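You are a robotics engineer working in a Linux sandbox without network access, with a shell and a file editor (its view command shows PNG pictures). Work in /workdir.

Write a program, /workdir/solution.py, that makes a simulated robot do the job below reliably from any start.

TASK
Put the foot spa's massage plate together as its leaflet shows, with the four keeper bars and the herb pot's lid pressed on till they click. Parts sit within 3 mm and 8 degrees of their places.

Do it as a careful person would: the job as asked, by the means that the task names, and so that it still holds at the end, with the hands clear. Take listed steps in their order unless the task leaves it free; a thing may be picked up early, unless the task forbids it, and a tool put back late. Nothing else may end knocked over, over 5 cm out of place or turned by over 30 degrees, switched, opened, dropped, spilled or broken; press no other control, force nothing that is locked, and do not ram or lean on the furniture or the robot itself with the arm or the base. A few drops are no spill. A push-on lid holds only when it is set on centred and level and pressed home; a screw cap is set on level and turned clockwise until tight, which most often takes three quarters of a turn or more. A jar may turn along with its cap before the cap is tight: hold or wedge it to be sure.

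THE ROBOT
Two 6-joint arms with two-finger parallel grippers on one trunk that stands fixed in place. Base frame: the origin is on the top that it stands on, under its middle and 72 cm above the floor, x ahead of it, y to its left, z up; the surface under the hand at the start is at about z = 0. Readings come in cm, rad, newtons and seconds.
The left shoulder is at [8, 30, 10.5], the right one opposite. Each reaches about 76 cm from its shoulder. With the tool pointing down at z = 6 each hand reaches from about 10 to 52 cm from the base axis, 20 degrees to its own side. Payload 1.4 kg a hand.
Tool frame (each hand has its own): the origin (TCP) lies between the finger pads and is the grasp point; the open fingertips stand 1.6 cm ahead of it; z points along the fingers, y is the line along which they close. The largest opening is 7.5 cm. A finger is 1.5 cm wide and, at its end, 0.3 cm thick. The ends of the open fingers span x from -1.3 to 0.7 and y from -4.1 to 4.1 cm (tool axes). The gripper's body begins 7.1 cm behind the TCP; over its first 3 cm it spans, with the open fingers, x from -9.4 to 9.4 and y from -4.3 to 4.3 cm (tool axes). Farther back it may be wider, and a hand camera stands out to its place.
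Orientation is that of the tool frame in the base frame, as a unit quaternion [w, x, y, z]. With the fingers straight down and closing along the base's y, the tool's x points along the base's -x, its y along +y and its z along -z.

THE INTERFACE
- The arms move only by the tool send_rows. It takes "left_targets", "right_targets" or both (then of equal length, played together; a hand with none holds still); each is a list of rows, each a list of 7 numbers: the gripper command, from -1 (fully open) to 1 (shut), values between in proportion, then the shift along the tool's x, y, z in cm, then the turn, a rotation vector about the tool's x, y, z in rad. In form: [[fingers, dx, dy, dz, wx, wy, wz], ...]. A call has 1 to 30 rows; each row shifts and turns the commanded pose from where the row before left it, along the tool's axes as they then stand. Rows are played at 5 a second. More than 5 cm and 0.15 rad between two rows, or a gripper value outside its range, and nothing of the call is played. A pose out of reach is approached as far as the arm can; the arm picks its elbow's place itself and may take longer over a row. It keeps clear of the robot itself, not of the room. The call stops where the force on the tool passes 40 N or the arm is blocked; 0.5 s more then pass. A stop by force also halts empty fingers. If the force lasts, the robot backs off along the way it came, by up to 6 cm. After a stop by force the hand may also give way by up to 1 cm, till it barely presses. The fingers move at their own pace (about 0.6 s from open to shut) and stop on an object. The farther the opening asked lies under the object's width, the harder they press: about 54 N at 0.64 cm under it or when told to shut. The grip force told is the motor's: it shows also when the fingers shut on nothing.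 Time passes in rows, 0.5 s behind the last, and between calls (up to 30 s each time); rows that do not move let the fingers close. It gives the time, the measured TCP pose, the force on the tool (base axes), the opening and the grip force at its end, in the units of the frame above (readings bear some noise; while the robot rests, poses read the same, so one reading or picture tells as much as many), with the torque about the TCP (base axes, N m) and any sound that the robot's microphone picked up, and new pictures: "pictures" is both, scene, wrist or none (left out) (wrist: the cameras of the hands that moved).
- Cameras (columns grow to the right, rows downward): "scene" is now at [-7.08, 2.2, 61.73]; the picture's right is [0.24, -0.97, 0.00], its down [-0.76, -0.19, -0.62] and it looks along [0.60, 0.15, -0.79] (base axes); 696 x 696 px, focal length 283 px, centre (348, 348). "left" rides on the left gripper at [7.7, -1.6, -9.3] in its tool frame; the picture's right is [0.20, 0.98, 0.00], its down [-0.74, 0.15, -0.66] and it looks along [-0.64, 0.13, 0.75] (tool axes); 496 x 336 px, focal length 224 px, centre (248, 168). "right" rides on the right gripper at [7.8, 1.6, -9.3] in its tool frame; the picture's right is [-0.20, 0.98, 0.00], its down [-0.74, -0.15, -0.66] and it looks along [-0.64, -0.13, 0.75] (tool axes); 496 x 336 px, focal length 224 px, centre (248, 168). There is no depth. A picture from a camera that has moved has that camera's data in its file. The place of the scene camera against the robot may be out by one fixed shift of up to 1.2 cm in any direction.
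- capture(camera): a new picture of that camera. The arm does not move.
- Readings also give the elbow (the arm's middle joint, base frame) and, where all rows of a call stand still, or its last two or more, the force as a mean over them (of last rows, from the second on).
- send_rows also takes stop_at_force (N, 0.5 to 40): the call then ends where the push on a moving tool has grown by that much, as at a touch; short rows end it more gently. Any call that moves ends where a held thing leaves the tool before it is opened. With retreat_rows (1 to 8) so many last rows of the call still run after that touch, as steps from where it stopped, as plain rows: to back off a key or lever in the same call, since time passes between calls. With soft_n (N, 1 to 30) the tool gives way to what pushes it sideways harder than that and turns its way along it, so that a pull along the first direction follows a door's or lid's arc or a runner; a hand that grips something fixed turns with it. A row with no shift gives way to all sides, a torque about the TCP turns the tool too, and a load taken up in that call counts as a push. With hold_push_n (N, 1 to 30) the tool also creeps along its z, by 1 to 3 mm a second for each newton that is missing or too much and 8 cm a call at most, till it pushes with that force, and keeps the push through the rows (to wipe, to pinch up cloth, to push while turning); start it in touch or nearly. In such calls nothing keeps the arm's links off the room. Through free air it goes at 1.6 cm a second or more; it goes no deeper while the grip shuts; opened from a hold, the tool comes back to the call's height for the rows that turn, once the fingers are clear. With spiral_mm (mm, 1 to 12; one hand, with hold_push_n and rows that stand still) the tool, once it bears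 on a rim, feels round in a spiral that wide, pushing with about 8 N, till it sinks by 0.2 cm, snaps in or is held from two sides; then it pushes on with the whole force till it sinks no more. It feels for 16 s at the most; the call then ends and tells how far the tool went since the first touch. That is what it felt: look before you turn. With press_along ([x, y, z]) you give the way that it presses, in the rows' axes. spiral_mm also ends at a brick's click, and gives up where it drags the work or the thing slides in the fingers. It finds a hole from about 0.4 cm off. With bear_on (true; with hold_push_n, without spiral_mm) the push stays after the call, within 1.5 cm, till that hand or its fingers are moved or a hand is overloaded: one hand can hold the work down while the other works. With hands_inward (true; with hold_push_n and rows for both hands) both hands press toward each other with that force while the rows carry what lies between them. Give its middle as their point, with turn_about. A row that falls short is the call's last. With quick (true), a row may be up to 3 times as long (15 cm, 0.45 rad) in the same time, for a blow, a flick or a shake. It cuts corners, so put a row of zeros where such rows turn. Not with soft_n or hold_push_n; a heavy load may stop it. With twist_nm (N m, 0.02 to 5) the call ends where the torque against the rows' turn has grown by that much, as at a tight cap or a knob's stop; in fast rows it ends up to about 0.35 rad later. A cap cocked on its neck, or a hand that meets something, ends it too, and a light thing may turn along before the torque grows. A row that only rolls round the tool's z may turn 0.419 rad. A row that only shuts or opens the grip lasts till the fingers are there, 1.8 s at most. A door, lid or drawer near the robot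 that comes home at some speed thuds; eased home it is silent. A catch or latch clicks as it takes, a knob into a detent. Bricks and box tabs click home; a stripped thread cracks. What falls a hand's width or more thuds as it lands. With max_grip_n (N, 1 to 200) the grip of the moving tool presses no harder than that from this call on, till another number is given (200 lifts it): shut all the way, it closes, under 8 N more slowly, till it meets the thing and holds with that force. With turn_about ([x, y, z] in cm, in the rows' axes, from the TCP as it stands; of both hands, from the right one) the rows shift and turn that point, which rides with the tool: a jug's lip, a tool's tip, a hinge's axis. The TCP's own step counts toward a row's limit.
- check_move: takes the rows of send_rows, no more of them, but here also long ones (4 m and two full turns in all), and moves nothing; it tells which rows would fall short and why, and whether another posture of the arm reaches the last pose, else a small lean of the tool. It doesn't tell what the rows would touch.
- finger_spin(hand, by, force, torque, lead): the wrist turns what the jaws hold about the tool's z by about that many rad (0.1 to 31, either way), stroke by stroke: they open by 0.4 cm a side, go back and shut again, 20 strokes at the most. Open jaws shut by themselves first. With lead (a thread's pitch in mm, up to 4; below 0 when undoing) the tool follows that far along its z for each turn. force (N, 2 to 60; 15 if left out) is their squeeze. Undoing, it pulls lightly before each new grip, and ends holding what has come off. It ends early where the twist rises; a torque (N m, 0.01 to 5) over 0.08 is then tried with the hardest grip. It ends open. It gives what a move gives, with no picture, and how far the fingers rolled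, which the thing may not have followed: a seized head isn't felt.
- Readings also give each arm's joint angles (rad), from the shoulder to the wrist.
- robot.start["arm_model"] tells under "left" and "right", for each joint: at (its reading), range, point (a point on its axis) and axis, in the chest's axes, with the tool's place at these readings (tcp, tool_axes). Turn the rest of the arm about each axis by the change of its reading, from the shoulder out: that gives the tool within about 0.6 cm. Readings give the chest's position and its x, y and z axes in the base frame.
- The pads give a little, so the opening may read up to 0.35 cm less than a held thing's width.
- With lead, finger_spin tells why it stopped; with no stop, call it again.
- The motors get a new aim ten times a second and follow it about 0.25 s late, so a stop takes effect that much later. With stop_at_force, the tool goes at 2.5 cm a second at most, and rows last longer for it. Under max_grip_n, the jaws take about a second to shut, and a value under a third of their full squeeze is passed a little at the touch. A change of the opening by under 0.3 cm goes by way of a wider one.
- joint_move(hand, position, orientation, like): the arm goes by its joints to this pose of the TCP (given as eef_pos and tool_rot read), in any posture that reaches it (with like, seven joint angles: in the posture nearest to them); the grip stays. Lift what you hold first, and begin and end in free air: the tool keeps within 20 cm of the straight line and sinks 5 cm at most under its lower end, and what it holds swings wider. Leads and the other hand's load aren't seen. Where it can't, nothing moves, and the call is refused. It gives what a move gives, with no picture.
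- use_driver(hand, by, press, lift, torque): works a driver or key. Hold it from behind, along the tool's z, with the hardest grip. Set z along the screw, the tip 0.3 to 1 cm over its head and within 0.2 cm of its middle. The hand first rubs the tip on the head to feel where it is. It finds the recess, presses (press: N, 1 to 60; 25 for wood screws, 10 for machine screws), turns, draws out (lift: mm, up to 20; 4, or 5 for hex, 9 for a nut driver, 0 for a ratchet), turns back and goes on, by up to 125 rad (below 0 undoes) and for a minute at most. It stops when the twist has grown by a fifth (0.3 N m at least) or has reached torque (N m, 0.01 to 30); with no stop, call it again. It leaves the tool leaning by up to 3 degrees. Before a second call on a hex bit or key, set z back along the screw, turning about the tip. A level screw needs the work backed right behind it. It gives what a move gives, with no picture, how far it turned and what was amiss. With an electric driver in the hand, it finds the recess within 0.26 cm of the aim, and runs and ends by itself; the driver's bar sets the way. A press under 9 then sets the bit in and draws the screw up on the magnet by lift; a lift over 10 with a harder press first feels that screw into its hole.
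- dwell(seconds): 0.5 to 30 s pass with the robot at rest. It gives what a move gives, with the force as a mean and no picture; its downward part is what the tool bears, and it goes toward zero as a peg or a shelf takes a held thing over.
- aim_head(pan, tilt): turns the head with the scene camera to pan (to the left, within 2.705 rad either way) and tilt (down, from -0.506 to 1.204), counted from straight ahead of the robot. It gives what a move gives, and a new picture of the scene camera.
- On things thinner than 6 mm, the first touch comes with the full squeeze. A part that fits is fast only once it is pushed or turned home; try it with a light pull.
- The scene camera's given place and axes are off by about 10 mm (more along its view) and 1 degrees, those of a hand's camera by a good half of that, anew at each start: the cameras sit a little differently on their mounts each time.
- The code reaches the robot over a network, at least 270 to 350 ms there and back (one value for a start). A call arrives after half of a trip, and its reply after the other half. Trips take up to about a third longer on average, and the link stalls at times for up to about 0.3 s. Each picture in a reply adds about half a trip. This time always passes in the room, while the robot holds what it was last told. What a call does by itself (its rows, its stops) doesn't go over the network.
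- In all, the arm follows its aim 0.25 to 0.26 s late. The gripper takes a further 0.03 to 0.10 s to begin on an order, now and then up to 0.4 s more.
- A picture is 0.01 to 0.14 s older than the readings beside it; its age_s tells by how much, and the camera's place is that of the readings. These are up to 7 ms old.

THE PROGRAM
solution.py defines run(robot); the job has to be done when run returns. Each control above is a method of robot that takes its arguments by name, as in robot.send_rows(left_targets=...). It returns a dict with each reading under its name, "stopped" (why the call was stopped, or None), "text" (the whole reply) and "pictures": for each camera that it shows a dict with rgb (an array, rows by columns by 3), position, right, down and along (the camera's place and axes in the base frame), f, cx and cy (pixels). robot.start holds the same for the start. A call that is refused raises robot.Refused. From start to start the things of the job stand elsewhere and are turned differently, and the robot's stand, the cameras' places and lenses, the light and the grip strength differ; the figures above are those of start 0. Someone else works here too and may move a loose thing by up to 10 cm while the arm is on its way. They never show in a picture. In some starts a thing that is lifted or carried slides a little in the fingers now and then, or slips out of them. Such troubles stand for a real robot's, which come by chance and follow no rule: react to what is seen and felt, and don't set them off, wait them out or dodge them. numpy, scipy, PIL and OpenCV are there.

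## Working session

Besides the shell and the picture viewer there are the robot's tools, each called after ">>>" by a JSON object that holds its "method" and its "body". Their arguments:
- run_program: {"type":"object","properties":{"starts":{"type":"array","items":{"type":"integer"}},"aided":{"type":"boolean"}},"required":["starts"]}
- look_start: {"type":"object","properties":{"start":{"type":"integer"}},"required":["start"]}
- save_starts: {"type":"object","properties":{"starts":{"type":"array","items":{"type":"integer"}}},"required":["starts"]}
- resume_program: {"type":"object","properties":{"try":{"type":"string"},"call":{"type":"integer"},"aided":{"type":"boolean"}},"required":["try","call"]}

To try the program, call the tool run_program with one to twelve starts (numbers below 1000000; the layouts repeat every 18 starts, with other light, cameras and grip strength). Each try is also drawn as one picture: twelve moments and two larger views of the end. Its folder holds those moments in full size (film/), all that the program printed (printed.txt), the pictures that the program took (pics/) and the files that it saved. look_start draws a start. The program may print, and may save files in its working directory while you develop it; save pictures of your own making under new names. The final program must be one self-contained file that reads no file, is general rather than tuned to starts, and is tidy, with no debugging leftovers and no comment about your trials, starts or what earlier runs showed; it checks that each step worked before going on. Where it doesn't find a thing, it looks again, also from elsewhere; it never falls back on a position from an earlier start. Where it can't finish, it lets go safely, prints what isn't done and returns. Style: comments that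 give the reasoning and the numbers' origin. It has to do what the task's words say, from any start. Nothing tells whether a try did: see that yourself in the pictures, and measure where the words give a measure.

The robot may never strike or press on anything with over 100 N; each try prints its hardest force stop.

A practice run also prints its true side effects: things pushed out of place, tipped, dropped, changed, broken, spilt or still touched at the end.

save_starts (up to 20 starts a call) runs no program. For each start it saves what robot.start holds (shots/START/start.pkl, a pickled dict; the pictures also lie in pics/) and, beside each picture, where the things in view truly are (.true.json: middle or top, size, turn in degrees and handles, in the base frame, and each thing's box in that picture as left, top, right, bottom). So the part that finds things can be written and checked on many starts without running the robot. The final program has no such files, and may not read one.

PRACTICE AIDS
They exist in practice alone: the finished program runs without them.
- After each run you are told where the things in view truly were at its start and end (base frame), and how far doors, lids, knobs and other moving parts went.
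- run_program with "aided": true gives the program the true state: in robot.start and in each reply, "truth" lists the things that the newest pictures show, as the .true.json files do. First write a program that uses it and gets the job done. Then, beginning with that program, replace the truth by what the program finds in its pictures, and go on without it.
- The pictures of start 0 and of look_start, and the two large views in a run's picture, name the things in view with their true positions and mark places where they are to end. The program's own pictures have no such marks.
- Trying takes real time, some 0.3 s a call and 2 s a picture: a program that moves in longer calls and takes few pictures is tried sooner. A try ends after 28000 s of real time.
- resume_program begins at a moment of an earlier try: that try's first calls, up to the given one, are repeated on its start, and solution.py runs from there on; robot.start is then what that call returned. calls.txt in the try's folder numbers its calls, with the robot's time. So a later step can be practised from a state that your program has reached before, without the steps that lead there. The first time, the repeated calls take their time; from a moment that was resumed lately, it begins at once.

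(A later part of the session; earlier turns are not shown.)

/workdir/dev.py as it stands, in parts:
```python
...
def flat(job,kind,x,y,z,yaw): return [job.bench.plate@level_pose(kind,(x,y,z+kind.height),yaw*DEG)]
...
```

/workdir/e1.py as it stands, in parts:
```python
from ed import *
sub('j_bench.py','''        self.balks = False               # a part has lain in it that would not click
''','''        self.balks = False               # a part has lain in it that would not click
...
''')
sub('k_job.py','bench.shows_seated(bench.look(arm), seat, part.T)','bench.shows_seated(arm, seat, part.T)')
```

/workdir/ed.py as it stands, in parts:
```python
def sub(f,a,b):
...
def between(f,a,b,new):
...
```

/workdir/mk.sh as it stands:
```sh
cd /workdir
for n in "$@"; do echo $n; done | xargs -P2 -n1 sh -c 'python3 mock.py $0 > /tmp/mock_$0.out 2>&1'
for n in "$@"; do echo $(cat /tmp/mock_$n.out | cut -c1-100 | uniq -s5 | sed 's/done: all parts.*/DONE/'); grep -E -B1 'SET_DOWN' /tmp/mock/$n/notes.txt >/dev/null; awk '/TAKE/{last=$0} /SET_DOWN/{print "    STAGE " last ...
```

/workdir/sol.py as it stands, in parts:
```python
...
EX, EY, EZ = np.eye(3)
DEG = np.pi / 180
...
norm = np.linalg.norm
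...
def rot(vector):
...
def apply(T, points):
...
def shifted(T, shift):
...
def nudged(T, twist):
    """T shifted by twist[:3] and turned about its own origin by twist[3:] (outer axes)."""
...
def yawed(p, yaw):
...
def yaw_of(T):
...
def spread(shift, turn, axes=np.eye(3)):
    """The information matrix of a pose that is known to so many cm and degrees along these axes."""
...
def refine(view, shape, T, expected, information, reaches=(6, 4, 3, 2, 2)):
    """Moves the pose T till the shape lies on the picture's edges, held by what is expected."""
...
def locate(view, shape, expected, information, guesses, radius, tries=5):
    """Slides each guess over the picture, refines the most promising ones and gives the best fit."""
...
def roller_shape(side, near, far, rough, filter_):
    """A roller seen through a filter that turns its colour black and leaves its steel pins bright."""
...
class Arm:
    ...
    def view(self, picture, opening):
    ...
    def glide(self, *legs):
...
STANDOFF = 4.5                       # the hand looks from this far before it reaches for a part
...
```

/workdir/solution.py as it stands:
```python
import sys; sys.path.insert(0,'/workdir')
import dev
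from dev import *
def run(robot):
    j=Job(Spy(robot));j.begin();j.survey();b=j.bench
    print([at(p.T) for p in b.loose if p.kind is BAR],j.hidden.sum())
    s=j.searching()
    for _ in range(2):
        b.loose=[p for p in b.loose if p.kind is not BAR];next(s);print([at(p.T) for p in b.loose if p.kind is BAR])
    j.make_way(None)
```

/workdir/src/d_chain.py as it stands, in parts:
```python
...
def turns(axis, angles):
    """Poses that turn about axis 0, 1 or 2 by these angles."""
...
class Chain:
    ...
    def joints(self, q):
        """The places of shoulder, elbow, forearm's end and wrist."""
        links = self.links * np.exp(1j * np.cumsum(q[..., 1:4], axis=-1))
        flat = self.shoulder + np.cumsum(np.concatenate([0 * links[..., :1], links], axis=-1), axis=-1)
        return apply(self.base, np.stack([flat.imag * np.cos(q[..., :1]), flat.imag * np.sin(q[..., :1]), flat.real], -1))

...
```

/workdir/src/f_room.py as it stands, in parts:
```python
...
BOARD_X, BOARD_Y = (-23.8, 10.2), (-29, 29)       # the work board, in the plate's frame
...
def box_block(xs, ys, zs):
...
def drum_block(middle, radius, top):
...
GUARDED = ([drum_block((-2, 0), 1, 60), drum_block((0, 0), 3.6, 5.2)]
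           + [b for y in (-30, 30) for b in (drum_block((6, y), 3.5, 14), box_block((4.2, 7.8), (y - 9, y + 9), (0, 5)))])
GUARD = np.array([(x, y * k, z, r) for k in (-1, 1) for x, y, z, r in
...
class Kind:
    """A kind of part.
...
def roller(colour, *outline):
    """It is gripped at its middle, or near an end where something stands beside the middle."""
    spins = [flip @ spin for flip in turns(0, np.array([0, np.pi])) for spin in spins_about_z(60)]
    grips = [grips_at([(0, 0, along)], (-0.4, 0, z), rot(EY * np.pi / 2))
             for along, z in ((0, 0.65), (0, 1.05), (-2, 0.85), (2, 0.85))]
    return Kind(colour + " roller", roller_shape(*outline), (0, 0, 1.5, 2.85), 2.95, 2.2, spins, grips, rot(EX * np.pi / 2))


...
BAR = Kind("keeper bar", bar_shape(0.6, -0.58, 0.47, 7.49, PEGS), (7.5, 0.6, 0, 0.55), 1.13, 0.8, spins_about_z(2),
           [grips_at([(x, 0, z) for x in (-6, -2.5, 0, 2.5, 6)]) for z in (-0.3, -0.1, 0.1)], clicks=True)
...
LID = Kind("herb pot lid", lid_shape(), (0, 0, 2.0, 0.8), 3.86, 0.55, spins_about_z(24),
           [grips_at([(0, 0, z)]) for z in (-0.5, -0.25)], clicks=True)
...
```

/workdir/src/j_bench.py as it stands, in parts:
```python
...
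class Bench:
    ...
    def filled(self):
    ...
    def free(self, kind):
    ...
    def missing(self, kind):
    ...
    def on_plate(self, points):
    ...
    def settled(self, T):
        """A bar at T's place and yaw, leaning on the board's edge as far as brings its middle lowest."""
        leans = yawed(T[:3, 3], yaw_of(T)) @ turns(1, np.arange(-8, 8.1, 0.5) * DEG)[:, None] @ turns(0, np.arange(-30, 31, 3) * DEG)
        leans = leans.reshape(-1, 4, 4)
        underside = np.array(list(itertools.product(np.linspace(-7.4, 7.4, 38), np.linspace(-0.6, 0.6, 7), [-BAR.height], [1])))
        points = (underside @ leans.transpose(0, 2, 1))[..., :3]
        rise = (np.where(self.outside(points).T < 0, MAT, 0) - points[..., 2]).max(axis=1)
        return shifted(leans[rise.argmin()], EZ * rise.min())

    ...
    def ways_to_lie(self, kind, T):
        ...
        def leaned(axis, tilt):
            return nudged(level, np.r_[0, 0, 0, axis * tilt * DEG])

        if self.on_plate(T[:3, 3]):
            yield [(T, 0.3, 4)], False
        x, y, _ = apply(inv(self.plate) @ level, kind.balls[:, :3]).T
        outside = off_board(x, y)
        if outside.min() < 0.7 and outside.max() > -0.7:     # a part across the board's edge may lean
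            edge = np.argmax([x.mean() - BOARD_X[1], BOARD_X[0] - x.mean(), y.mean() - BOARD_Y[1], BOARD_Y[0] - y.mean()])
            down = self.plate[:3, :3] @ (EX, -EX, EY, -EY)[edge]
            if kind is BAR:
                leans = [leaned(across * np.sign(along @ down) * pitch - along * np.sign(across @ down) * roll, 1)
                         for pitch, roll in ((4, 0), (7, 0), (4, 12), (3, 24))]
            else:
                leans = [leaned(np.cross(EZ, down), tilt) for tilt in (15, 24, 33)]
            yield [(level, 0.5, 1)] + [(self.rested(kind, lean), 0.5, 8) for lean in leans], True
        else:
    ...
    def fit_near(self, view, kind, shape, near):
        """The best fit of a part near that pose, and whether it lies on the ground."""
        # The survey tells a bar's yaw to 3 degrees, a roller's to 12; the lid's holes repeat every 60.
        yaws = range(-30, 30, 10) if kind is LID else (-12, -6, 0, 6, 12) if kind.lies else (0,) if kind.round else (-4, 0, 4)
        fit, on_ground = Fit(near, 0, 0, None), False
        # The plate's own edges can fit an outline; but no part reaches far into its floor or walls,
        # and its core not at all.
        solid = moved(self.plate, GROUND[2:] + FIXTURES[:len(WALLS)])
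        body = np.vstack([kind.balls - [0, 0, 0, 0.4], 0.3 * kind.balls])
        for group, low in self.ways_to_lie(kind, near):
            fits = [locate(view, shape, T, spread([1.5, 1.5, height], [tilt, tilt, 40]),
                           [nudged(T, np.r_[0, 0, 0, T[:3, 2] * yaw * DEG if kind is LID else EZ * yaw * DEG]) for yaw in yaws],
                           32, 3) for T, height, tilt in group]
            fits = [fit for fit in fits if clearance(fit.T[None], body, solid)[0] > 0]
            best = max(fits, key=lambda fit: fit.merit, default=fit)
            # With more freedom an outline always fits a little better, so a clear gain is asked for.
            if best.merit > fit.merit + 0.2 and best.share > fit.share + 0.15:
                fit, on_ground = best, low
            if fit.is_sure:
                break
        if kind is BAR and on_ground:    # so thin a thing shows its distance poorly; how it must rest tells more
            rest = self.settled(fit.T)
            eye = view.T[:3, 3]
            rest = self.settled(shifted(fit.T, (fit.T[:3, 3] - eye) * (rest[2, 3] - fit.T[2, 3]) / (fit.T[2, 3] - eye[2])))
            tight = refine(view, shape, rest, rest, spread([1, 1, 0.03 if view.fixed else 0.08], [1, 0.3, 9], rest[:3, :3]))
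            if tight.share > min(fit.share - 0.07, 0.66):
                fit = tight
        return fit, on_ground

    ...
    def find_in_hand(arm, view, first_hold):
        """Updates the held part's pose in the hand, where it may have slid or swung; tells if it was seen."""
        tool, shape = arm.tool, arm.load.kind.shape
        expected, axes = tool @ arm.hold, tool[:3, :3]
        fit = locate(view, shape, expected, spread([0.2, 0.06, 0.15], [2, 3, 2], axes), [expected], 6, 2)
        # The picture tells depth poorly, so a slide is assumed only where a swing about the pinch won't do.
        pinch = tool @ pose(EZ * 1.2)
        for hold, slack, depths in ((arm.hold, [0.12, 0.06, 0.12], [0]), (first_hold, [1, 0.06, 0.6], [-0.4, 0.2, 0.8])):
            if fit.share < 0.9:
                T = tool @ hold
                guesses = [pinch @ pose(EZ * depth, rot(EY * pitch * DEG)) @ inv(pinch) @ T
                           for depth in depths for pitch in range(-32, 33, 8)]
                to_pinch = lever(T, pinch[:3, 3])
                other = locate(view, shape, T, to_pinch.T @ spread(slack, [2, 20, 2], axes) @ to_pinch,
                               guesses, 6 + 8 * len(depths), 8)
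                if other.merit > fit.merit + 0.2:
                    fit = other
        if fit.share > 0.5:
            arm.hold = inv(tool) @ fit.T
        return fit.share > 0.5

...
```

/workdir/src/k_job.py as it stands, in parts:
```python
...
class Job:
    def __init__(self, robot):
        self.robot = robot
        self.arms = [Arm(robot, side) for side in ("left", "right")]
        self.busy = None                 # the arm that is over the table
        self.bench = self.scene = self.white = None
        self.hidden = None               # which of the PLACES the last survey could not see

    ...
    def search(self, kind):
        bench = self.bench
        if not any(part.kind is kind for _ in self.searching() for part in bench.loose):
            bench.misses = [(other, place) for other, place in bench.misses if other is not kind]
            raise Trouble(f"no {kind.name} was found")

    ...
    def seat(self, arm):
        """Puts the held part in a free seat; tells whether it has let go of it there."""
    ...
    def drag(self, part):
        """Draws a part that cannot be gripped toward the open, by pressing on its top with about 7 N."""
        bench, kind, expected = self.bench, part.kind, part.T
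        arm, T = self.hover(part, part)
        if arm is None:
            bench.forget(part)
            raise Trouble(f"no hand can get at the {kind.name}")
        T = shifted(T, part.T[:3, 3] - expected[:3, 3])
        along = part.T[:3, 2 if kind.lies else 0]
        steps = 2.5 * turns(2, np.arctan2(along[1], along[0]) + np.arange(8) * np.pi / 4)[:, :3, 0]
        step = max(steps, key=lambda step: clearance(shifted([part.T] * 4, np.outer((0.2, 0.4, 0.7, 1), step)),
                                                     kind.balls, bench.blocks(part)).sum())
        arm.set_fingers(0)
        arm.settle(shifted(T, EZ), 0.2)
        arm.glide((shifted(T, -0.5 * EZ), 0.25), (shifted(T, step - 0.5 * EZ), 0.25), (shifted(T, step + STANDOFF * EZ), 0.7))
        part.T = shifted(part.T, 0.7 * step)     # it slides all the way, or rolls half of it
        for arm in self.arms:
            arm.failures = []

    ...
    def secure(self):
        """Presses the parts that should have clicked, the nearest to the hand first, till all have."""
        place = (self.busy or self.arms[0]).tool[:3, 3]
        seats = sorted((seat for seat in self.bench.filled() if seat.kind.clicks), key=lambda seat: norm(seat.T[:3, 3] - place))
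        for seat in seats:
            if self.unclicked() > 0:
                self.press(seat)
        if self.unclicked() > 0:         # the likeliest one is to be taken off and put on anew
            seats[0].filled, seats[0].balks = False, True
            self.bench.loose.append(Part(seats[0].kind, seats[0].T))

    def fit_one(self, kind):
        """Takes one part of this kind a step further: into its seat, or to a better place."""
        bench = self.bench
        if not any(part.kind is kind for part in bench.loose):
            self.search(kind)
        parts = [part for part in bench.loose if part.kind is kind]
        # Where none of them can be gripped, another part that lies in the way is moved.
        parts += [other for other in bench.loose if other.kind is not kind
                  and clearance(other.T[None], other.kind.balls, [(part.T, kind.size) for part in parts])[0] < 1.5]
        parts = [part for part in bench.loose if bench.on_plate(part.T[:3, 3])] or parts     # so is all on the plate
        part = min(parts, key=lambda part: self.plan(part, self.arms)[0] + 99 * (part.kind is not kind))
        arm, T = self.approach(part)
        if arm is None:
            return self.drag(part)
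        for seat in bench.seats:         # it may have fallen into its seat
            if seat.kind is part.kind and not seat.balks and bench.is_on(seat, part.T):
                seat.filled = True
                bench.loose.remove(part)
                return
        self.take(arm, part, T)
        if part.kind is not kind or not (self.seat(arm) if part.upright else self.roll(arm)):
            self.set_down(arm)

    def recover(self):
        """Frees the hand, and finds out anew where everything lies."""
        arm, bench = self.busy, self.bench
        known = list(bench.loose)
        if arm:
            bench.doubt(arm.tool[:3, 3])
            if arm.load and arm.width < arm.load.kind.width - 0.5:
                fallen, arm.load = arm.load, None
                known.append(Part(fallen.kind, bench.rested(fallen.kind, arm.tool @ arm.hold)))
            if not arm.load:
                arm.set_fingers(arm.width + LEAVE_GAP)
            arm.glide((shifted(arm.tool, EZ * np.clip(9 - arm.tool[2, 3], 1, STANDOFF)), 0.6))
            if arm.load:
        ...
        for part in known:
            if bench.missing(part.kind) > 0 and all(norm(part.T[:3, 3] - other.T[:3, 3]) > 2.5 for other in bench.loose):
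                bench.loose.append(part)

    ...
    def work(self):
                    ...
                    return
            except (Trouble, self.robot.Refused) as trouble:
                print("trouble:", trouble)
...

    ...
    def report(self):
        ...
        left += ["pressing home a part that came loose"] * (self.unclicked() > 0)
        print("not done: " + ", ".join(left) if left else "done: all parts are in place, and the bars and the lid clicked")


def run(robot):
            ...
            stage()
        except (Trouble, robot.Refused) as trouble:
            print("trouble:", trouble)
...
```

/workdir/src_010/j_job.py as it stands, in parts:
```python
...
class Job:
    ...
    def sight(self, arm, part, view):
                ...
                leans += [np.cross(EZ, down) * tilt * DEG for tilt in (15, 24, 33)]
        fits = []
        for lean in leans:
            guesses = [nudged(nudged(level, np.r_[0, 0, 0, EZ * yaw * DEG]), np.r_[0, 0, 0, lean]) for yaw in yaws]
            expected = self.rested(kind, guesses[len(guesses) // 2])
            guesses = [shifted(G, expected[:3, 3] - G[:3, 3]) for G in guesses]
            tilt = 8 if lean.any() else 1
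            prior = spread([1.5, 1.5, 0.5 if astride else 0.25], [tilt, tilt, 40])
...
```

```bash
cd /workdir && cp -r src src_022 && python3 - <<'E'
from ed import *
sub('d_chain.py','''        return apply(self.base, np.stack([flat.imag * np.cos(q[..., :1]), flat.imag * np.sin(q[..., :1]), flat.real], -1))''',
'''        turret = q[..., :1]
        return apply(self.base, np.stack([flat.imag * np.cos(turret), flat.imag * np.sin(turret), flat.real], axis=-1))''')
sub('f_room.py','''           + [b for y in (-30, 30) for b in (drum_block((6, y), 3.5, 14), box_block((4.2, 7.8), (y - 9, y + 9), (0, 5)))])''',
'''           + [drum_block((6, y), 3.5, 14) for y in (-30, 30)]
           + [box_block((4.2, 7.8), (y - 9, y + 9), (0, 5)) for y in (-30, 30)])''')
sub('f_room.py','''    return Kind(colour + " roller", roller_shape(*outline), (0, 0, 1.5, 2.85), 2.95, 2.2, spins, grips, rot(EX * np.pi / 2))''',
'''    return Kind(colour + " roller", roller_shape(*outline), (0, 0, 1.5, 2.85), 2.95, 2.2, spins, grips,
                rest=rot(EX * np.pi / 2))''')
between('j_bench.py','''        leans = yawed(T[:3, 3], yaw_of(T)) @ turns(1''','''        points = (underside''','''        pitches, rolls = turns(1, np.arange(-8, 8.1, 0.5) * DEG), turns(0, np.arange(-30, 31, 3) * DEG)
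        leans = (yawed(T[:3, 3], yaw_of(T)) @ pitches[:, None] @ rolls).reshape(-1, 4, 4)
        underside = np.array([(x, y, -BAR.height, 1)
                              for x in np.linspace(-7.4, 7.4, 38) for y in np.linspace(-0.6, 0.6, 7)])
''')
sub('j_bench.py','''            edge = np.argmax([x.mean() - BOARD_X[1], BOARD_X[0] - x.mean(), y.mean() - BOARD_Y[1], BOARD_Y[0] - y.mean()])''',
'''            edge = np.mean([x - BOARD_X[1], BOARD_X[0] - x, y - BOARD_Y[1], BOARD_Y[0] - y], axis=1).argmax()''')
sub('j_bench.py','''        yaws = range(-30, 30, 10) if kind is LID else (-12, -6, 0, 6, 12) if kind.lies else (0,) if kind.round else (-4, 0, 4)''',
'''        yaws = {BAR: (-4, 0, 4), LID: range(-30, 30, 10)}.get(kind, (-12, -6, 0, 6, 12) if kind.lies else (0,))''')
sub('j_bench.py','''            fits = [locate(view, shape, T, spread([1.5, 1.5, height], [tilt, tilt, 40]),
                           [nudged(T, np.r_[0, 0, 0, T[:3, 2] * yaw * DEG if kind is LID else EZ * yaw * DEG]) for yaw in yaws],
                           32, 3) for T, height, tilt in group]
''','''            fits = []
            for T, height, tilt in group:
                axis = T[:3, 2] if kind is LID else EZ
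                guesses = [nudged(T, np.r_[0, 0, 0, axis * yaw * DEG]) for yaw in yaws]
                fits.append(locate(view, shape, T, spread([1.5, 1.5, height], [tilt, tilt, 40]), guesses, 32, 3))
''')
sub('j_bench.py','''            rest = self.settled(fit.T)
            eye = view.T[:3, 3]
            rest = self.settled(shifted(fit.T, (fit.T[:3, 3] - eye) * (rest[2, 3] - fit.T[2, 3]) / (fit.T[2, 3] - eye[2])))
            tight = refine(view, shape, rest, rest, spread([1, 1, 0.03 if view.fixed else 0.08], [1, 0.3, 9], rest[:3, :3]))
''','''            ray = fit.T[:3, 3] - view.T[:3, 3]
            rest = self.settled(shifted(fit.T, ray * (self.settled(fit.T)[2, 3] - fit.T[2, 3]) / ray[2]))
            resting = spread([1, 1, 0.03 if view.fixed else 0.08], [1, 0.3, 9], rest[:3, :3])
            tight = refine(view, shape, rest, rest, resting)
''')
sub('j_bench.py','''        for hold, slack, depths in ((arm.hold, [0.12, 0.06, 0.12], [0]), (first_hold, [1, 0.06, 0.6], [-0.4, 0.2, 0.8])):''',
'''        swing, slip = (arm.hold, [0.12, 0.06, 0.12], [0]), (first_hold, [1, 0.06, 0.6], [-0.4, 0.2, 0.8])
        for hold, slack, depths in (swing, slip):''')
sub('k_job.py','''        arm.glide((shifted(T, -0.5 * EZ), 0.25), (shifted(T, step - 0.5 * EZ), 0.25), (shifted(T, step + STANDOFF * EZ), 0.7))''',
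'''        pressed = shifted(T, -0.5 * EZ)
        arm.glide((pressed, 0.25), (shifted(pressed, step), 0.25), (shifted(T, step + STANDOFF * EZ), 0.7))''')
sub('k_job.py','''        seats = sorted((seat for seat in self.bench.filled() if seat.kind.clicks), key=lambda seat: norm(seat.T[:3, 3] - place))''',
'''        seats = [seat for seat in self.bench.filled() if seat.kind.clicks]
        seats.sort(key=lambda seat: norm(seat.T[:3, 3] - place))''')
sub('k_job.py','''            if bench.missing(part.kind) > 0 and all(norm(part.T[:3, 3] - other.T[:3, 3]) > 2.5 for other in bench.loose):''',
'''            if bench.missing(part.kind) > 0 and all(norm((part.T - other.T)[:3, 3]) > 2.5 for other in bench.loose):''')
sub('k_job.py','''        print("not done: " + ", ".join(left) if left else "done: all parts are in place, and the bars and the lid clicked")''',
'''        print("not done: " + ", ".join(left) if left else "done: all parts are in place; the bars and the lid clicked")''')
sub('k_job.py','''        bench = self.bench
        if not any(part.kind is kind for part in bench.loose):
            self.search(kind)''','''        bench = self.bench
        bench.loose = [part for part in bench.loose if bench.free(part.kind)]    # the others were misread
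        if not any(part.kind is kind for part in bench.loose):
            self.search(kind)''')
sub('k_job.py','''        parts = [part for part in bench.loose if bench.on_plate(part.T[:3, 3])] or parts     # so is all on the plate
''','''        # Whatever has fallen on the plate is cleared first.
        parts = [part for part in bench.loose if bench.on_plate(part.T[:3, 3])] or parts
''')
sub('k_job.py','''        self.robot = robot
        self.arms =''','''        self.robot = robot
        self.setbacks = (Trouble, robot.Refused, ValueError)     # numpy raises the last on a degenerate fit
        self.arms =''')
sub('k_job.py','except (Trouble, self.robot.Refused) as trouble:','except self.setbacks as trouble:')
sub('k_job.py','except (Trouble, robot.Refused) as trouble:','except job.setbacks as trouble:')
E
python3 build.py; python3 lint.py; sed -i 's/done: all parts.\*/done: all parts.*/' mk.sh; cat st9.py | head -30; bash mk.sh 14 15
```

```text
once: ['run']
2178 lines; >120: []
from rp import *
for run in sys.argv[1:]:
    k=0
    for n,v,a,b,f,kind in items(run):
        if a.white is None: continue
        p=Part(kind,f[7]);ok=b.sight(a,p,v);k+=1
        d=norm(p.T[:3,3]-f[6][:3,3])
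        if not ok or d>.35: print(run,n,kind.name,ok,'was %.2f'%f[10],f[6][:3,3].round(1),p.T[:3,3].round(1))
    print(run,k)
Traceback (most recent call last): File "/workdir/mock.py", line 3, in <module> S=pickle.load(open('/workdir/scenes.pkl','rb'));st0=S['012_start0'][0] ~~~~^^^^^^^^^^^^^^^^^^^^^^^^^^^^ FileNotFoundError: [Errno 2] No such file or directory: '/workdir/scenes.pkl'
Traceback (most recent call last): File "/workdir/mock.py", line 3, in <module> S=pickle.load(open('/workdir/scenes.pkl','rb'));st0=S['012_start0'][0] ~~~~^^^^^^^^^^^^^^^^^^^^^^^^^^^^ FileNotFoundError: [Errno 2] No such file or directory: '/workdir/scenes.pkl'
```

```bash
cd /workdir && sed -i "s|^S=pickle.load.*|st0=pickle.load(open('/workdir/shots/0/start.pkl','rb'))|" mock.py && rm -rf /tmp/mock && bash mk.sh 14 15; ls runs/02[12]*/log.pk; (python3 st9.py 022_start59 021_start50 > /tmp/a0 & python3 st9.py 022_start58 021_start51 > /tmp/a1; wait); cat /tmp/a0 /tmp/a1
```

```text
--- 14 13 [311] DONE cpu 39 sim 704 calls 311
    STAGE 209 t477 TAKE keeper bar right [24.7 -23.0 1.5] tilt 0 pitch 0 side 0 roll 15 gap 1.2 at 2.5
    STAGE 224 t503 TAKE keeper bar right [28.3 -19.0 1.2] tilt 0 pitch 0 side -0 roll 71 gap 1.2 at 2.5
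--- 15 13 [272] DONE cpu 37 sim 616 calls 272
    STAGE 187 t421 TAKE keeper bar right [14.2 -28.6 0.6] tilt 23 pitch -22 side 8 roll 54 gap 1.2 at 5.9
runs/021_start50/log.pk
runs/021_start51/log.pk
runs/021_start53/log.pk
runs/021_start54/log.pk
runs/022_start55/log.pk
runs/022_start56/log.pk
runs/022_start58/log.pk
runs/022_start59/log.pk
runs/022_start60/log.pk
022_start59 266 herb pot False was 0.64 [ 8.5 -5.1  1.4] [ 8.8 -5.3  1.4]
022_start59 16
021_start50 15
022_start58 16
021_start51 15
```

```bash
cd /workdir && cp sol.py solution.py && cp -r src src_024 && md5sum solution.py && grep -nE "open\(|pickle|import " solution.py
```

```text
340d6f74d3bcc21f9ee93a68a002af47  solution.py
9:import copy
10:import functools
11:import itertools
13:import cv2
14:import numpy as np
15:from scipy.spatial import ConvexHull
16:from scipy.spatial.transform import Rotation
```

>>> {"method": "run_program", "body": {"starts": [205,206,207,208,209,210], "aided": false}}

```text
start 205: the program ran to its end; ended at 670 s after 290 calls; force stops 0; side effects: none; picture: runs/024_start205/film.png
truly, at the start (base frame, cm): ribbed brown roller middle [51.4, 3.5, 2.6], turned -90.0 degrees; ribbed brown roller middle [39.4, -41.5, 2.6], turned -90.0 degrees; knobbed orange roller middle [51.4, -41.5, 2.6], turned -90.0 degrees; knobbed orange roller middle [39.4, 3.5, 2.6], turned -90.0 degrees; fluted teal roller middle [45.4, 3.5, 2.6], turned -90.0 degrees; fluted teal roller middle [45.4, -41.5, 2.6], turned -90.0 degrees; pumice disc middle [23.5, -29.3, 2.6], turned 127.0 degrees; herb pot middle [31.2, -20.0, 2.3], turned 113.0 degrees; keeper bar middle [17.6, -13.4, 1.1], turned 84.0 degrees; keeper bar middle [28.0, 2.5, 1.5], turned 139.0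 degrees; keeper bar middle [13.4, -0.9, 0.6], turned -156.0 degrees; herb pot lid middle [14.9, -20.9, 0.8], turned -127.0 degrees; yellow t-shirt middle [34.6, 25.4, 3.0]; massage plate middle [45.3, -19.0, 2.8], turned -90.0 degrees; massage work board middle [38.5, -19.0, 1.4], turned -90.0 degrees; massage leaflet middle [67.0, -19.0, 13.3], turned -90.0 degrees
truly, at the end (base frame, cm): ribbed brown roller middle [40.4, -10.9, 3.3], turned -90.0 degrees; ribbed brown roller middle [40.3, -27.0, 3.3], turned -90.0 degrees; knobbed orange roller middle [45.3, -27.0, 3.3], turned 90.0 degrees; knobbed orange roller middle [45.3, -11.0, 3.3], turned -90.0 degrees; fluted teal roller middle [50.3, -11.1, 3.3], turned -91.0 degrees; fluted teal roller middle [50.3, -26.9, 3.3], turned -90.0 degrees; pumice disc middle [41.3, -19.1, 3.2], turned 164.0 degrees; herb pot middle [49.3, -19.1, 2.9], turned -82.0 degrees; keeper bar middle [45.3, -30.5, 4.5], turned 90.0 degrees; keeper bar middle [45.3, -14.5, 4.5], turned 90.0 degrees; keeper bar middle [45.3, -23.5, 4.5], turned -90.0 degrees; keeper bar middle [45.3, -7.5, 4.5], turned 90.0 degrees; herb pot lid middle [49.3, -19.1, 4.6], turned -1.0 degrees; green t-shirt middle [33.9, -61.0, 2.6]; yellow t-shirt middle [34.6, 25.4, 3.0]; massage work board middle [38.5, -19.0, 1.4], turned -90.0 degrees
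done: all parts are in place; the bars and the lid clicked

start 206: the program ran to its end; ended at 730 s after 311 calls; force stops 0; side effects: none; picture: runs/024_start206/film.png
truly, at the start (base frame, cm): ribbed brown roller middle [51.4, 23.5, 2.6], turned -90.0 degrees; ribbed brown roller middle [39.4, -21.5, 2.6], turned -90.0 degrees; knobbed orange roller middle [51.4, -21.5, 2.6], turned -90.0 degrees; knobbed orange roller middle [39.4, 23.5, 2.6], turned -90.0 degrees; fluted teal roller middle [45.4, 23.5, 2.6], turned -90.0 degrees; fluted teal roller middle [45.4, -21.5, 2.6], turned -90.0 degrees; pumice disc middle [31.0, 17.8, 2.6], turned -118.0 degrees; herb pot middle [24.8, -4.2, 2.3], turned -35.0 degrees; keeper bar middle [31.5, -18.5, 1.5], turned 3.0 degrees; keeper bar middle [19.9, 18.2, 0.6], turned -2.0 degrees; keeper bar middle [23.4, -16.7, 1.5], turned 176.0 degrees; keeper bar middle [25.5, 20.5, 1.5], turned 2.0 degrees; herb pot lid middle [20.8, 2.8, 1.4], turned 12.0 degrees; green t-shirt middle [33.9, -41.0, 2.6]; yellow t-shirt middle [34.6, 45.4, 3.0]; folded child's t-shirt middle [59.0, -44.0, 3.1], turned -89.0 degrees
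truly, at the end (base frame, cm): ribbed brown roller middle [40.4, 9.0, 3.3], turned 90.0 degrees; ribbed brown roller middle [40.4, -7.1, 3.3], turned -90.0 degrees; knobbed orange roller middle [45.3, -7.1, 3.3], turned 90.0 degrees; knobbed orange roller middle [45.4, 9.0, 3.3], turned -90.0 degrees; fluted teal roller middle [50.4, 9.1, 3.3], turned -90.0 degrees; fluted teal roller middle [50.4, -7.0, 3.3], turned -90.0 degrees; pumice disc middle [41.4, 1.0, 3.2], turned -164.0 degrees; herb pot middle [49.4, 1.1, 2.9], turned -4.0 degrees; keeper bar middle [45.4, -3.5, 4.5], turned -90.0 degrees; keeper bar middle [45.3, 5.5, 4.5], turned 91.0 degrees; keeper bar middle [45.4, -10.5, 4.5], turned 90.0 degrees; keeper bar middle [45.3, 12.5, 4.5], turned 90.0 degrees; herb pot lid middle [49.4, 1.1, 4.6], turned -115.0 degrees; yellow t-shirt middle [34.6, 45.4, 3.0]; green t-shirt middle [33.9, -41.0, 2.6]
done: all parts are in place; the bars and the lid clicked

start 207: the program ran to its end; ended at 833 s after 357 calls; force stops 0; side effects: none; picture: runs/024_start207/film.png
truly, at the start (base frame, cm): ribbed brown roller middle [51.4, 13.5, 2.6], turned -90.0 degrees; ribbed brown roller middle [39.4, -31.5, 2.6], turned -90.0 degrees; knobbed orange roller middle [51.4, -31.5, 2.6], turned -90.0 degrees; knobbed orange roller middle [39.4, 13.5, 2.6], turned -90.0 degrees; fluted teal roller middle [45.4, 13.5, 2.6], turned -90.0 degrees; fluted teal roller middle [45.4, -31.5, 2.6], turned -90.0 degrees; pumice disc middle [14.7, -19.5, 1.7], turned 174.0 degrees; herb pot middle [20.0, -26.8, 1.9], turned -3.0 degrees; keeper bar middle [29.1, -31.6, 1.5], turned 178.0 degrees; keeper bar middle [15.0, 2.1, 0.6], turned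 -43.0 degrees; keeper bar middle [24.3, -32.6, 1.5], turned 2.0 degrees; keeper bar middle [25.9, 3.6, 1.5], turned -163.0 degrees; herb pot lid middle [16.8, -12.6, 0.8], turned 35.0 degrees; yellow t-shirt middle [34.6, 35.4, 3.0]; massage plate middle [45.3, -9.0, 2.8], turned -90.0 degrees; massage work board middle [38.5, -9.0, 1.4], turned -90.0 degrees
truly, at the end (base frame, cm): ribbed brown roller middle [40.4, -1.0, 3.3], turned 90.0 degrees; ribbed brown roller middle [40.4, -17.0, 3.3], turned -90.0 degrees; knobbed orange roller middle [45.4, -16.9, 3.3], turned -90.0 degrees; knobbed orange roller middle [45.4, -1.0, 3.3], turned -90.0 degrees; fluted teal roller middle [50.5, -1.0, 3.3], turned -90.0 degrees; fluted teal roller middle [50.5, -17.0, 3.3], turned 90.0 degrees; pumice disc middle [41.4, -9.0, 3.2], turned 103.0 degrees; herb pot middle [49.4, -8.9, 2.9], turned -167.0 degrees; keeper bar middle [45.4, -4.5, 4.5], turned -90.0 degrees; keeper bar middle [45.4, -20.5, 4.5], turned -90.0 degrees; keeper bar middle [45.4, 2.5, 4.5], turned -90.0 degrees; keeper bar middle [45.4, -13.5, 4.5], turned 90.0 degrees; herb pot lid middle [49.4, -8.9, 4.6], turned 0.0 degrees; green t-shirt middle [33.9, -51.0, 2.6]; yellow t-shirt middle [34.6, 35.4, 3.0]; folded child's t-shirt middle [59.0, -54.0, 3.1], turned -89.0 degrees
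done: all parts are in place; the bars and the lid clicked

start 208: the program ran to its end; ended at 791 s after 335 calls; force stops 0; side effects: none; picture: runs/024_start208/film.png
truly, at the start (base frame, cm): ribbed brown roller middle [51.4, 23.5, 2.6], turned -90.0 degrees; ribbed brown roller middle [39.4, -21.5, 2.6], turned -90.0 degrees; knobbed orange roller middle [51.4, -21.5, 2.6], turned -90.0 degrees; knobbed orange roller middle [39.4, 23.5, 2.6], turned -90.0 degrees; fluted teal roller middle [45.4, 23.5, 2.6], turned -90.0 degrees; fluted teal roller middle [45.4, -21.5, 2.6], turned -90.0 degrees; pumice disc middle [20.2, 16.3, 2.3], turned -25.0 degrees; herb pot middle [32.8, -2.5, 2.3], turned -175.0 degrees; keeper bar middle [18.1, -5.7, 1.2], turned 102.0 degrees; keeper bar middle [19.5, 4.8, 1.2], turned -60.0 degrees; keeper bar middle [20.1, -13.4, 1.3], turned 59.0 degrees; keeper bar middle [28.5, 23.5, 1.5], turned 169.0 degrees; herb pot lid middle [14.4, -23.2, 0.8], turned 90.0 degrees; green t-shirt middle [33.9, -41.0, 2.6]; yellow t-shirt middle [34.6, 45.4, 3.0]; folded child's t-shirt middle [59.0, -44.0, 3.1], turned -89.0 degrees
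truly, at the end (base frame, cm): ribbed brown roller middle [40.4, 9.1, 3.3], turned -90.0 degrees; ribbed brown roller middle [40.4, -7.0, 3.3], turned -90.0 degrees; knobbed orange roller middle [45.4, -7.0, 3.3], turned 90.0 degrees; knobbed orange roller middle [45.4, 9.1, 3.3], turned -90.0 degrees; fluted teal roller middle [50.4, 9.0, 3.3], turned 90.0 degrees; fluted teal roller middle [50.4, -6.9, 3.3], turned 90.0 degrees; pumice disc middle [41.4, 1.0, 3.2], turned 43.0 degrees; herb pot middle [49.5, 1.0, 2.9], turned 173.0 degrees; keeper bar middle [45.4, -10.5, 4.5], turned 90.0 degrees; keeper bar middle [45.4, 5.5, 4.5], turned 90.0 degrees; keeper bar middle [45.4, -3.5, 4.5], turned -90.0 degrees; keeper bar middle [45.4, 12.5, 4.5], turned -90.0 degrees; herb pot lid middle [49.5, 1.0, 4.6], turned -91.0 degrees; green t-shirt middle [33.9, -41.0, 2.6]; yellow t-shirt middle [34.6, 45.4, 3.0]; folded child's t-shirt middle [59.0, -44.0, 3.1], turned -89.0 degrees
done: all parts are in place; the bars and the lid clicked

start 209: the program ran to its end; ended at 839 s after 352 calls; force stops 0; side effects: none; picture: runs/024_start209/film.png
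truly, at the start (base frame, cm): ribbed brown roller middle [51.4, 13.5, 2.6], turned -90.0 degrees; ribbed brown roller middle [39.4, -31.5, 2.6], turned -90.0 degrees; knobbed orange roller middle [51.4, -31.5, 2.6], turned -90.0 degrees; knobbed orange roller middle [39.4, 13.5, 2.6], turned -90.0 degrees; fluted teal roller middle [45.4, 13.5, 2.6], turned -90.0 degrees; fluted teal roller middle [45.4, -31.5, 2.6], turned -90.0 degrees; pumice disc middle [24.8, 19.0, 2.6], turned 104.0 degrees; herb pot middle [17.5, 13.0, 1.4], turned 50.0 degrees; keeper bar middle [26.0, -34.4, 1.5], turned -40.0 degrees; keeper bar middle [22.8, -7.9, 1.5], turned 76.0 degrees; keeper bar middle [20.7, -21.4, 1.4], turned 128.0 degrees; keeper bar middle [19.8, 1.1, 1.3], turned -95.0 degrees; herb pot lid middle [24.1, 10.5, 1.7], turned 58.0 degrees; yellow t-shirt middle [34.6, 35.4, 3.0]; massage plate middle [45.3, -9.0, 2.8], turned -90.0 degrees; massage work board middle [38.5, -9.0, 1.4], turned -90.0 degrees
truly, at the end (base frame, cm): ribbed brown roller middle [40.4, -1.0, 3.3], turned -90.0 degrees; ribbed brown roller middle [40.4, -17.1, 3.3], turned -89.0 degrees; knobbed orange roller middle [45.3, -17.0, 3.3], turned -89.0 degrees; knobbed orange roller middle [45.3, -1.0, 3.3], turned -90.0 degrees; fluted teal roller middle [50.4, -0.9, 3.3], turned -90.0 degrees; fluted teal roller middle [50.4, -16.9, 3.3], turned 90.0 degrees; pumice disc middle [41.4, -9.0, 3.2], turned -147.0 degrees; herb pot middle [49.4, -8.9, 2.9], turned -2.0 degrees; keeper bar middle [45.3, -4.5, 4.5], turned -91.0 degrees; keeper bar middle [45.3, -13.5, 4.5], turned 90.0 degrees; keeper bar middle [45.3, -20.5, 4.5], turned 90.0 degrees; keeper bar middle [45.3, 2.5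, 4.5], turned -90.0 degrees; herb pot lid middle [49.4, -8.9, 4.6], turned 14.0 degrees; green t-shirt middle [33.9, -51.0, 2.6]; yellow t-shirt middle [34.6, 35.4, 3.0]; folded child's t-shirt middle [59.0, -54.0, 3.1], turned -89.0 degrees
the teal roller did not go in; lifting it for another try
trouble: stopped in row 3 (right hand): the held thing left the tool; the commanded pose is now the measured one
done: all parts are in place; the bars and the lid clicked

start 210: the program ran to its end; ended at 851 s after 351 calls; force stops 0; side effects: none; picture: runs/024_start210/film.png
truly, at the start (base frame, cm): ribbed brown roller middle [46.4, 18.5, 2.6], turned -90.0 degrees; ribbed brown roller middle [34.4, -26.5, 2.6], turned -90.0 degrees; knobbed orange roller middle [46.4, -26.5, 2.6], turned -90.0 degrees; knobbed orange roller middle [34.4, 18.5, 2.6], turned -90.0 degrees; fluted teal roller middle [40.4, 18.5, 2.6], turned -90.0 degrees; fluted teal roller middle [40.4, -26.5, 2.6], turned -90.0 degrees; pumice disc middle [45.4, 26.7, 2.2], turned 156.0 degrees; herb pot middle [19.2, 4.2, 2.3], turned -87.0 degrees; keeper bar middle [11.4, -8.3, 0.6], turned -152.0 degrees; keeper bar middle [26.5, 15.5, 1.5], turned -2.0 degrees; keeper bar middle [40.0, -34.0, 1.1], turned -80.0 degrees; keeper bar middle [10.6, 15.6, 0.6], turned -164.0 degrees; herb pot lid middle [28.8, -24.0, 1.7], turned -161.0 degrees; yellow t-shirt middle [29.6, 40.4, 3.0]; green t-shirt middle [28.9, -46.0, 2.6]; folded child's t-shirt middle [54.0, -49.0, 3.1], turned -89.0 degrees
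truly, at the end (base frame, cm): ribbed brown roller middle [35.4, 4.1, 3.3], turned -90.0 degrees; ribbed brown roller middle [35.3, -12.0, 3.3], turned -90.0 degrees; knobbed orange roller middle [40.4, -12.0, 3.3], turned 90.0 degrees; knobbed orange roller middle [40.3, 4.1, 3.3], turned -90.0 degrees; fluted teal roller middle [45.4, 4.1, 3.3], turned -90.0 degrees; fluted teal roller middle [45.4, -12.0, 3.3], turned -90.0 degrees; pumice disc middle [36.4, -3.9, 3.2], turned 6.0 degrees; herb pot middle [44.3, -3.9, 2.9], turned -132.0 degrees; keeper bar middle [40.3, 0.6, 4.5], turned 89.0 degrees; keeper bar middle [40.3, 7.6, 4.5], turned 90.0 degrees; keeper bar middle [40.3, -15.4, 4.5], turned -90.0 degrees; keeper bar middle [40.3, -8.4, 4.5], turned 90.0 degrees; herb pot lid middle [44.3, -3.9, 4.6], turned 106.0 degrees; green t-shirt middle [28.9, -46.0, 2.6]; yellow t-shirt middle [29.6, 40.4, 3.0]; folded child's t-shirt middle [54.0, -49.0, 3.1], turned -89.0 degrees
done: all parts are in place; the bars and the lid clicked
```

```bash
cd /workdir && md5sum solution.py sol.py && wc -l solution.py && ls
```

```text
340d6f74d3bcc21f9ee93a68a002af47  solution.py
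340d6f74d3bcc21f9ee93a68a002af47  sol.py
2177 solution.py
__pycache__
build.py
cal0.pkl
cl.py
cm.pkl
crop.py
dev.py
dv.py
e1.py
e2.py
e3.py
e4.py
e5.py
ed.py
fing.pkl
holes.pkl
kin.py
lg.py
lint.py
mk.sh
mock.py
nt.sh
old
pics
pv.py
rp.py
runs
s7a.pk
s7b.pk
shots
sm.sh
sol.py
solution.py
src
src_010
src_012
src_014
src_016
src_022
src_024
st1.pk
st1.py
st10.py
st11.py
st12.py
st13.py
st2.py
st3.py
st4.py
st5.py
st6.py
st7.py
st8.py
st9.py
start0
stub.py
t1.py
t10.py
t2.py
t3.py
t4.py
t5.py
t6.py
t7.py
t8.py
t9.py
t_b6.py
t_b7.py
t_bar.py
t_bar2.py
t_bar3.py
t_bar4.py
t_bar5.py
t_barset.py
t_blk.py
t_far.py
t_far2.py
t_far3.py
t_far4.py
t_far5.py
t_hand.py
t_hand2.py
t_holes.py
t_leaf.py
t_leaf2.py
t_near.py
t_plan.py
t_plan2.py
t_roll.py
t_sight.py
t_spot.py
t_spot2.py
t_spot3.py
tr.py
v
vf.py
views.pkl
vw.py
wr.pk
```

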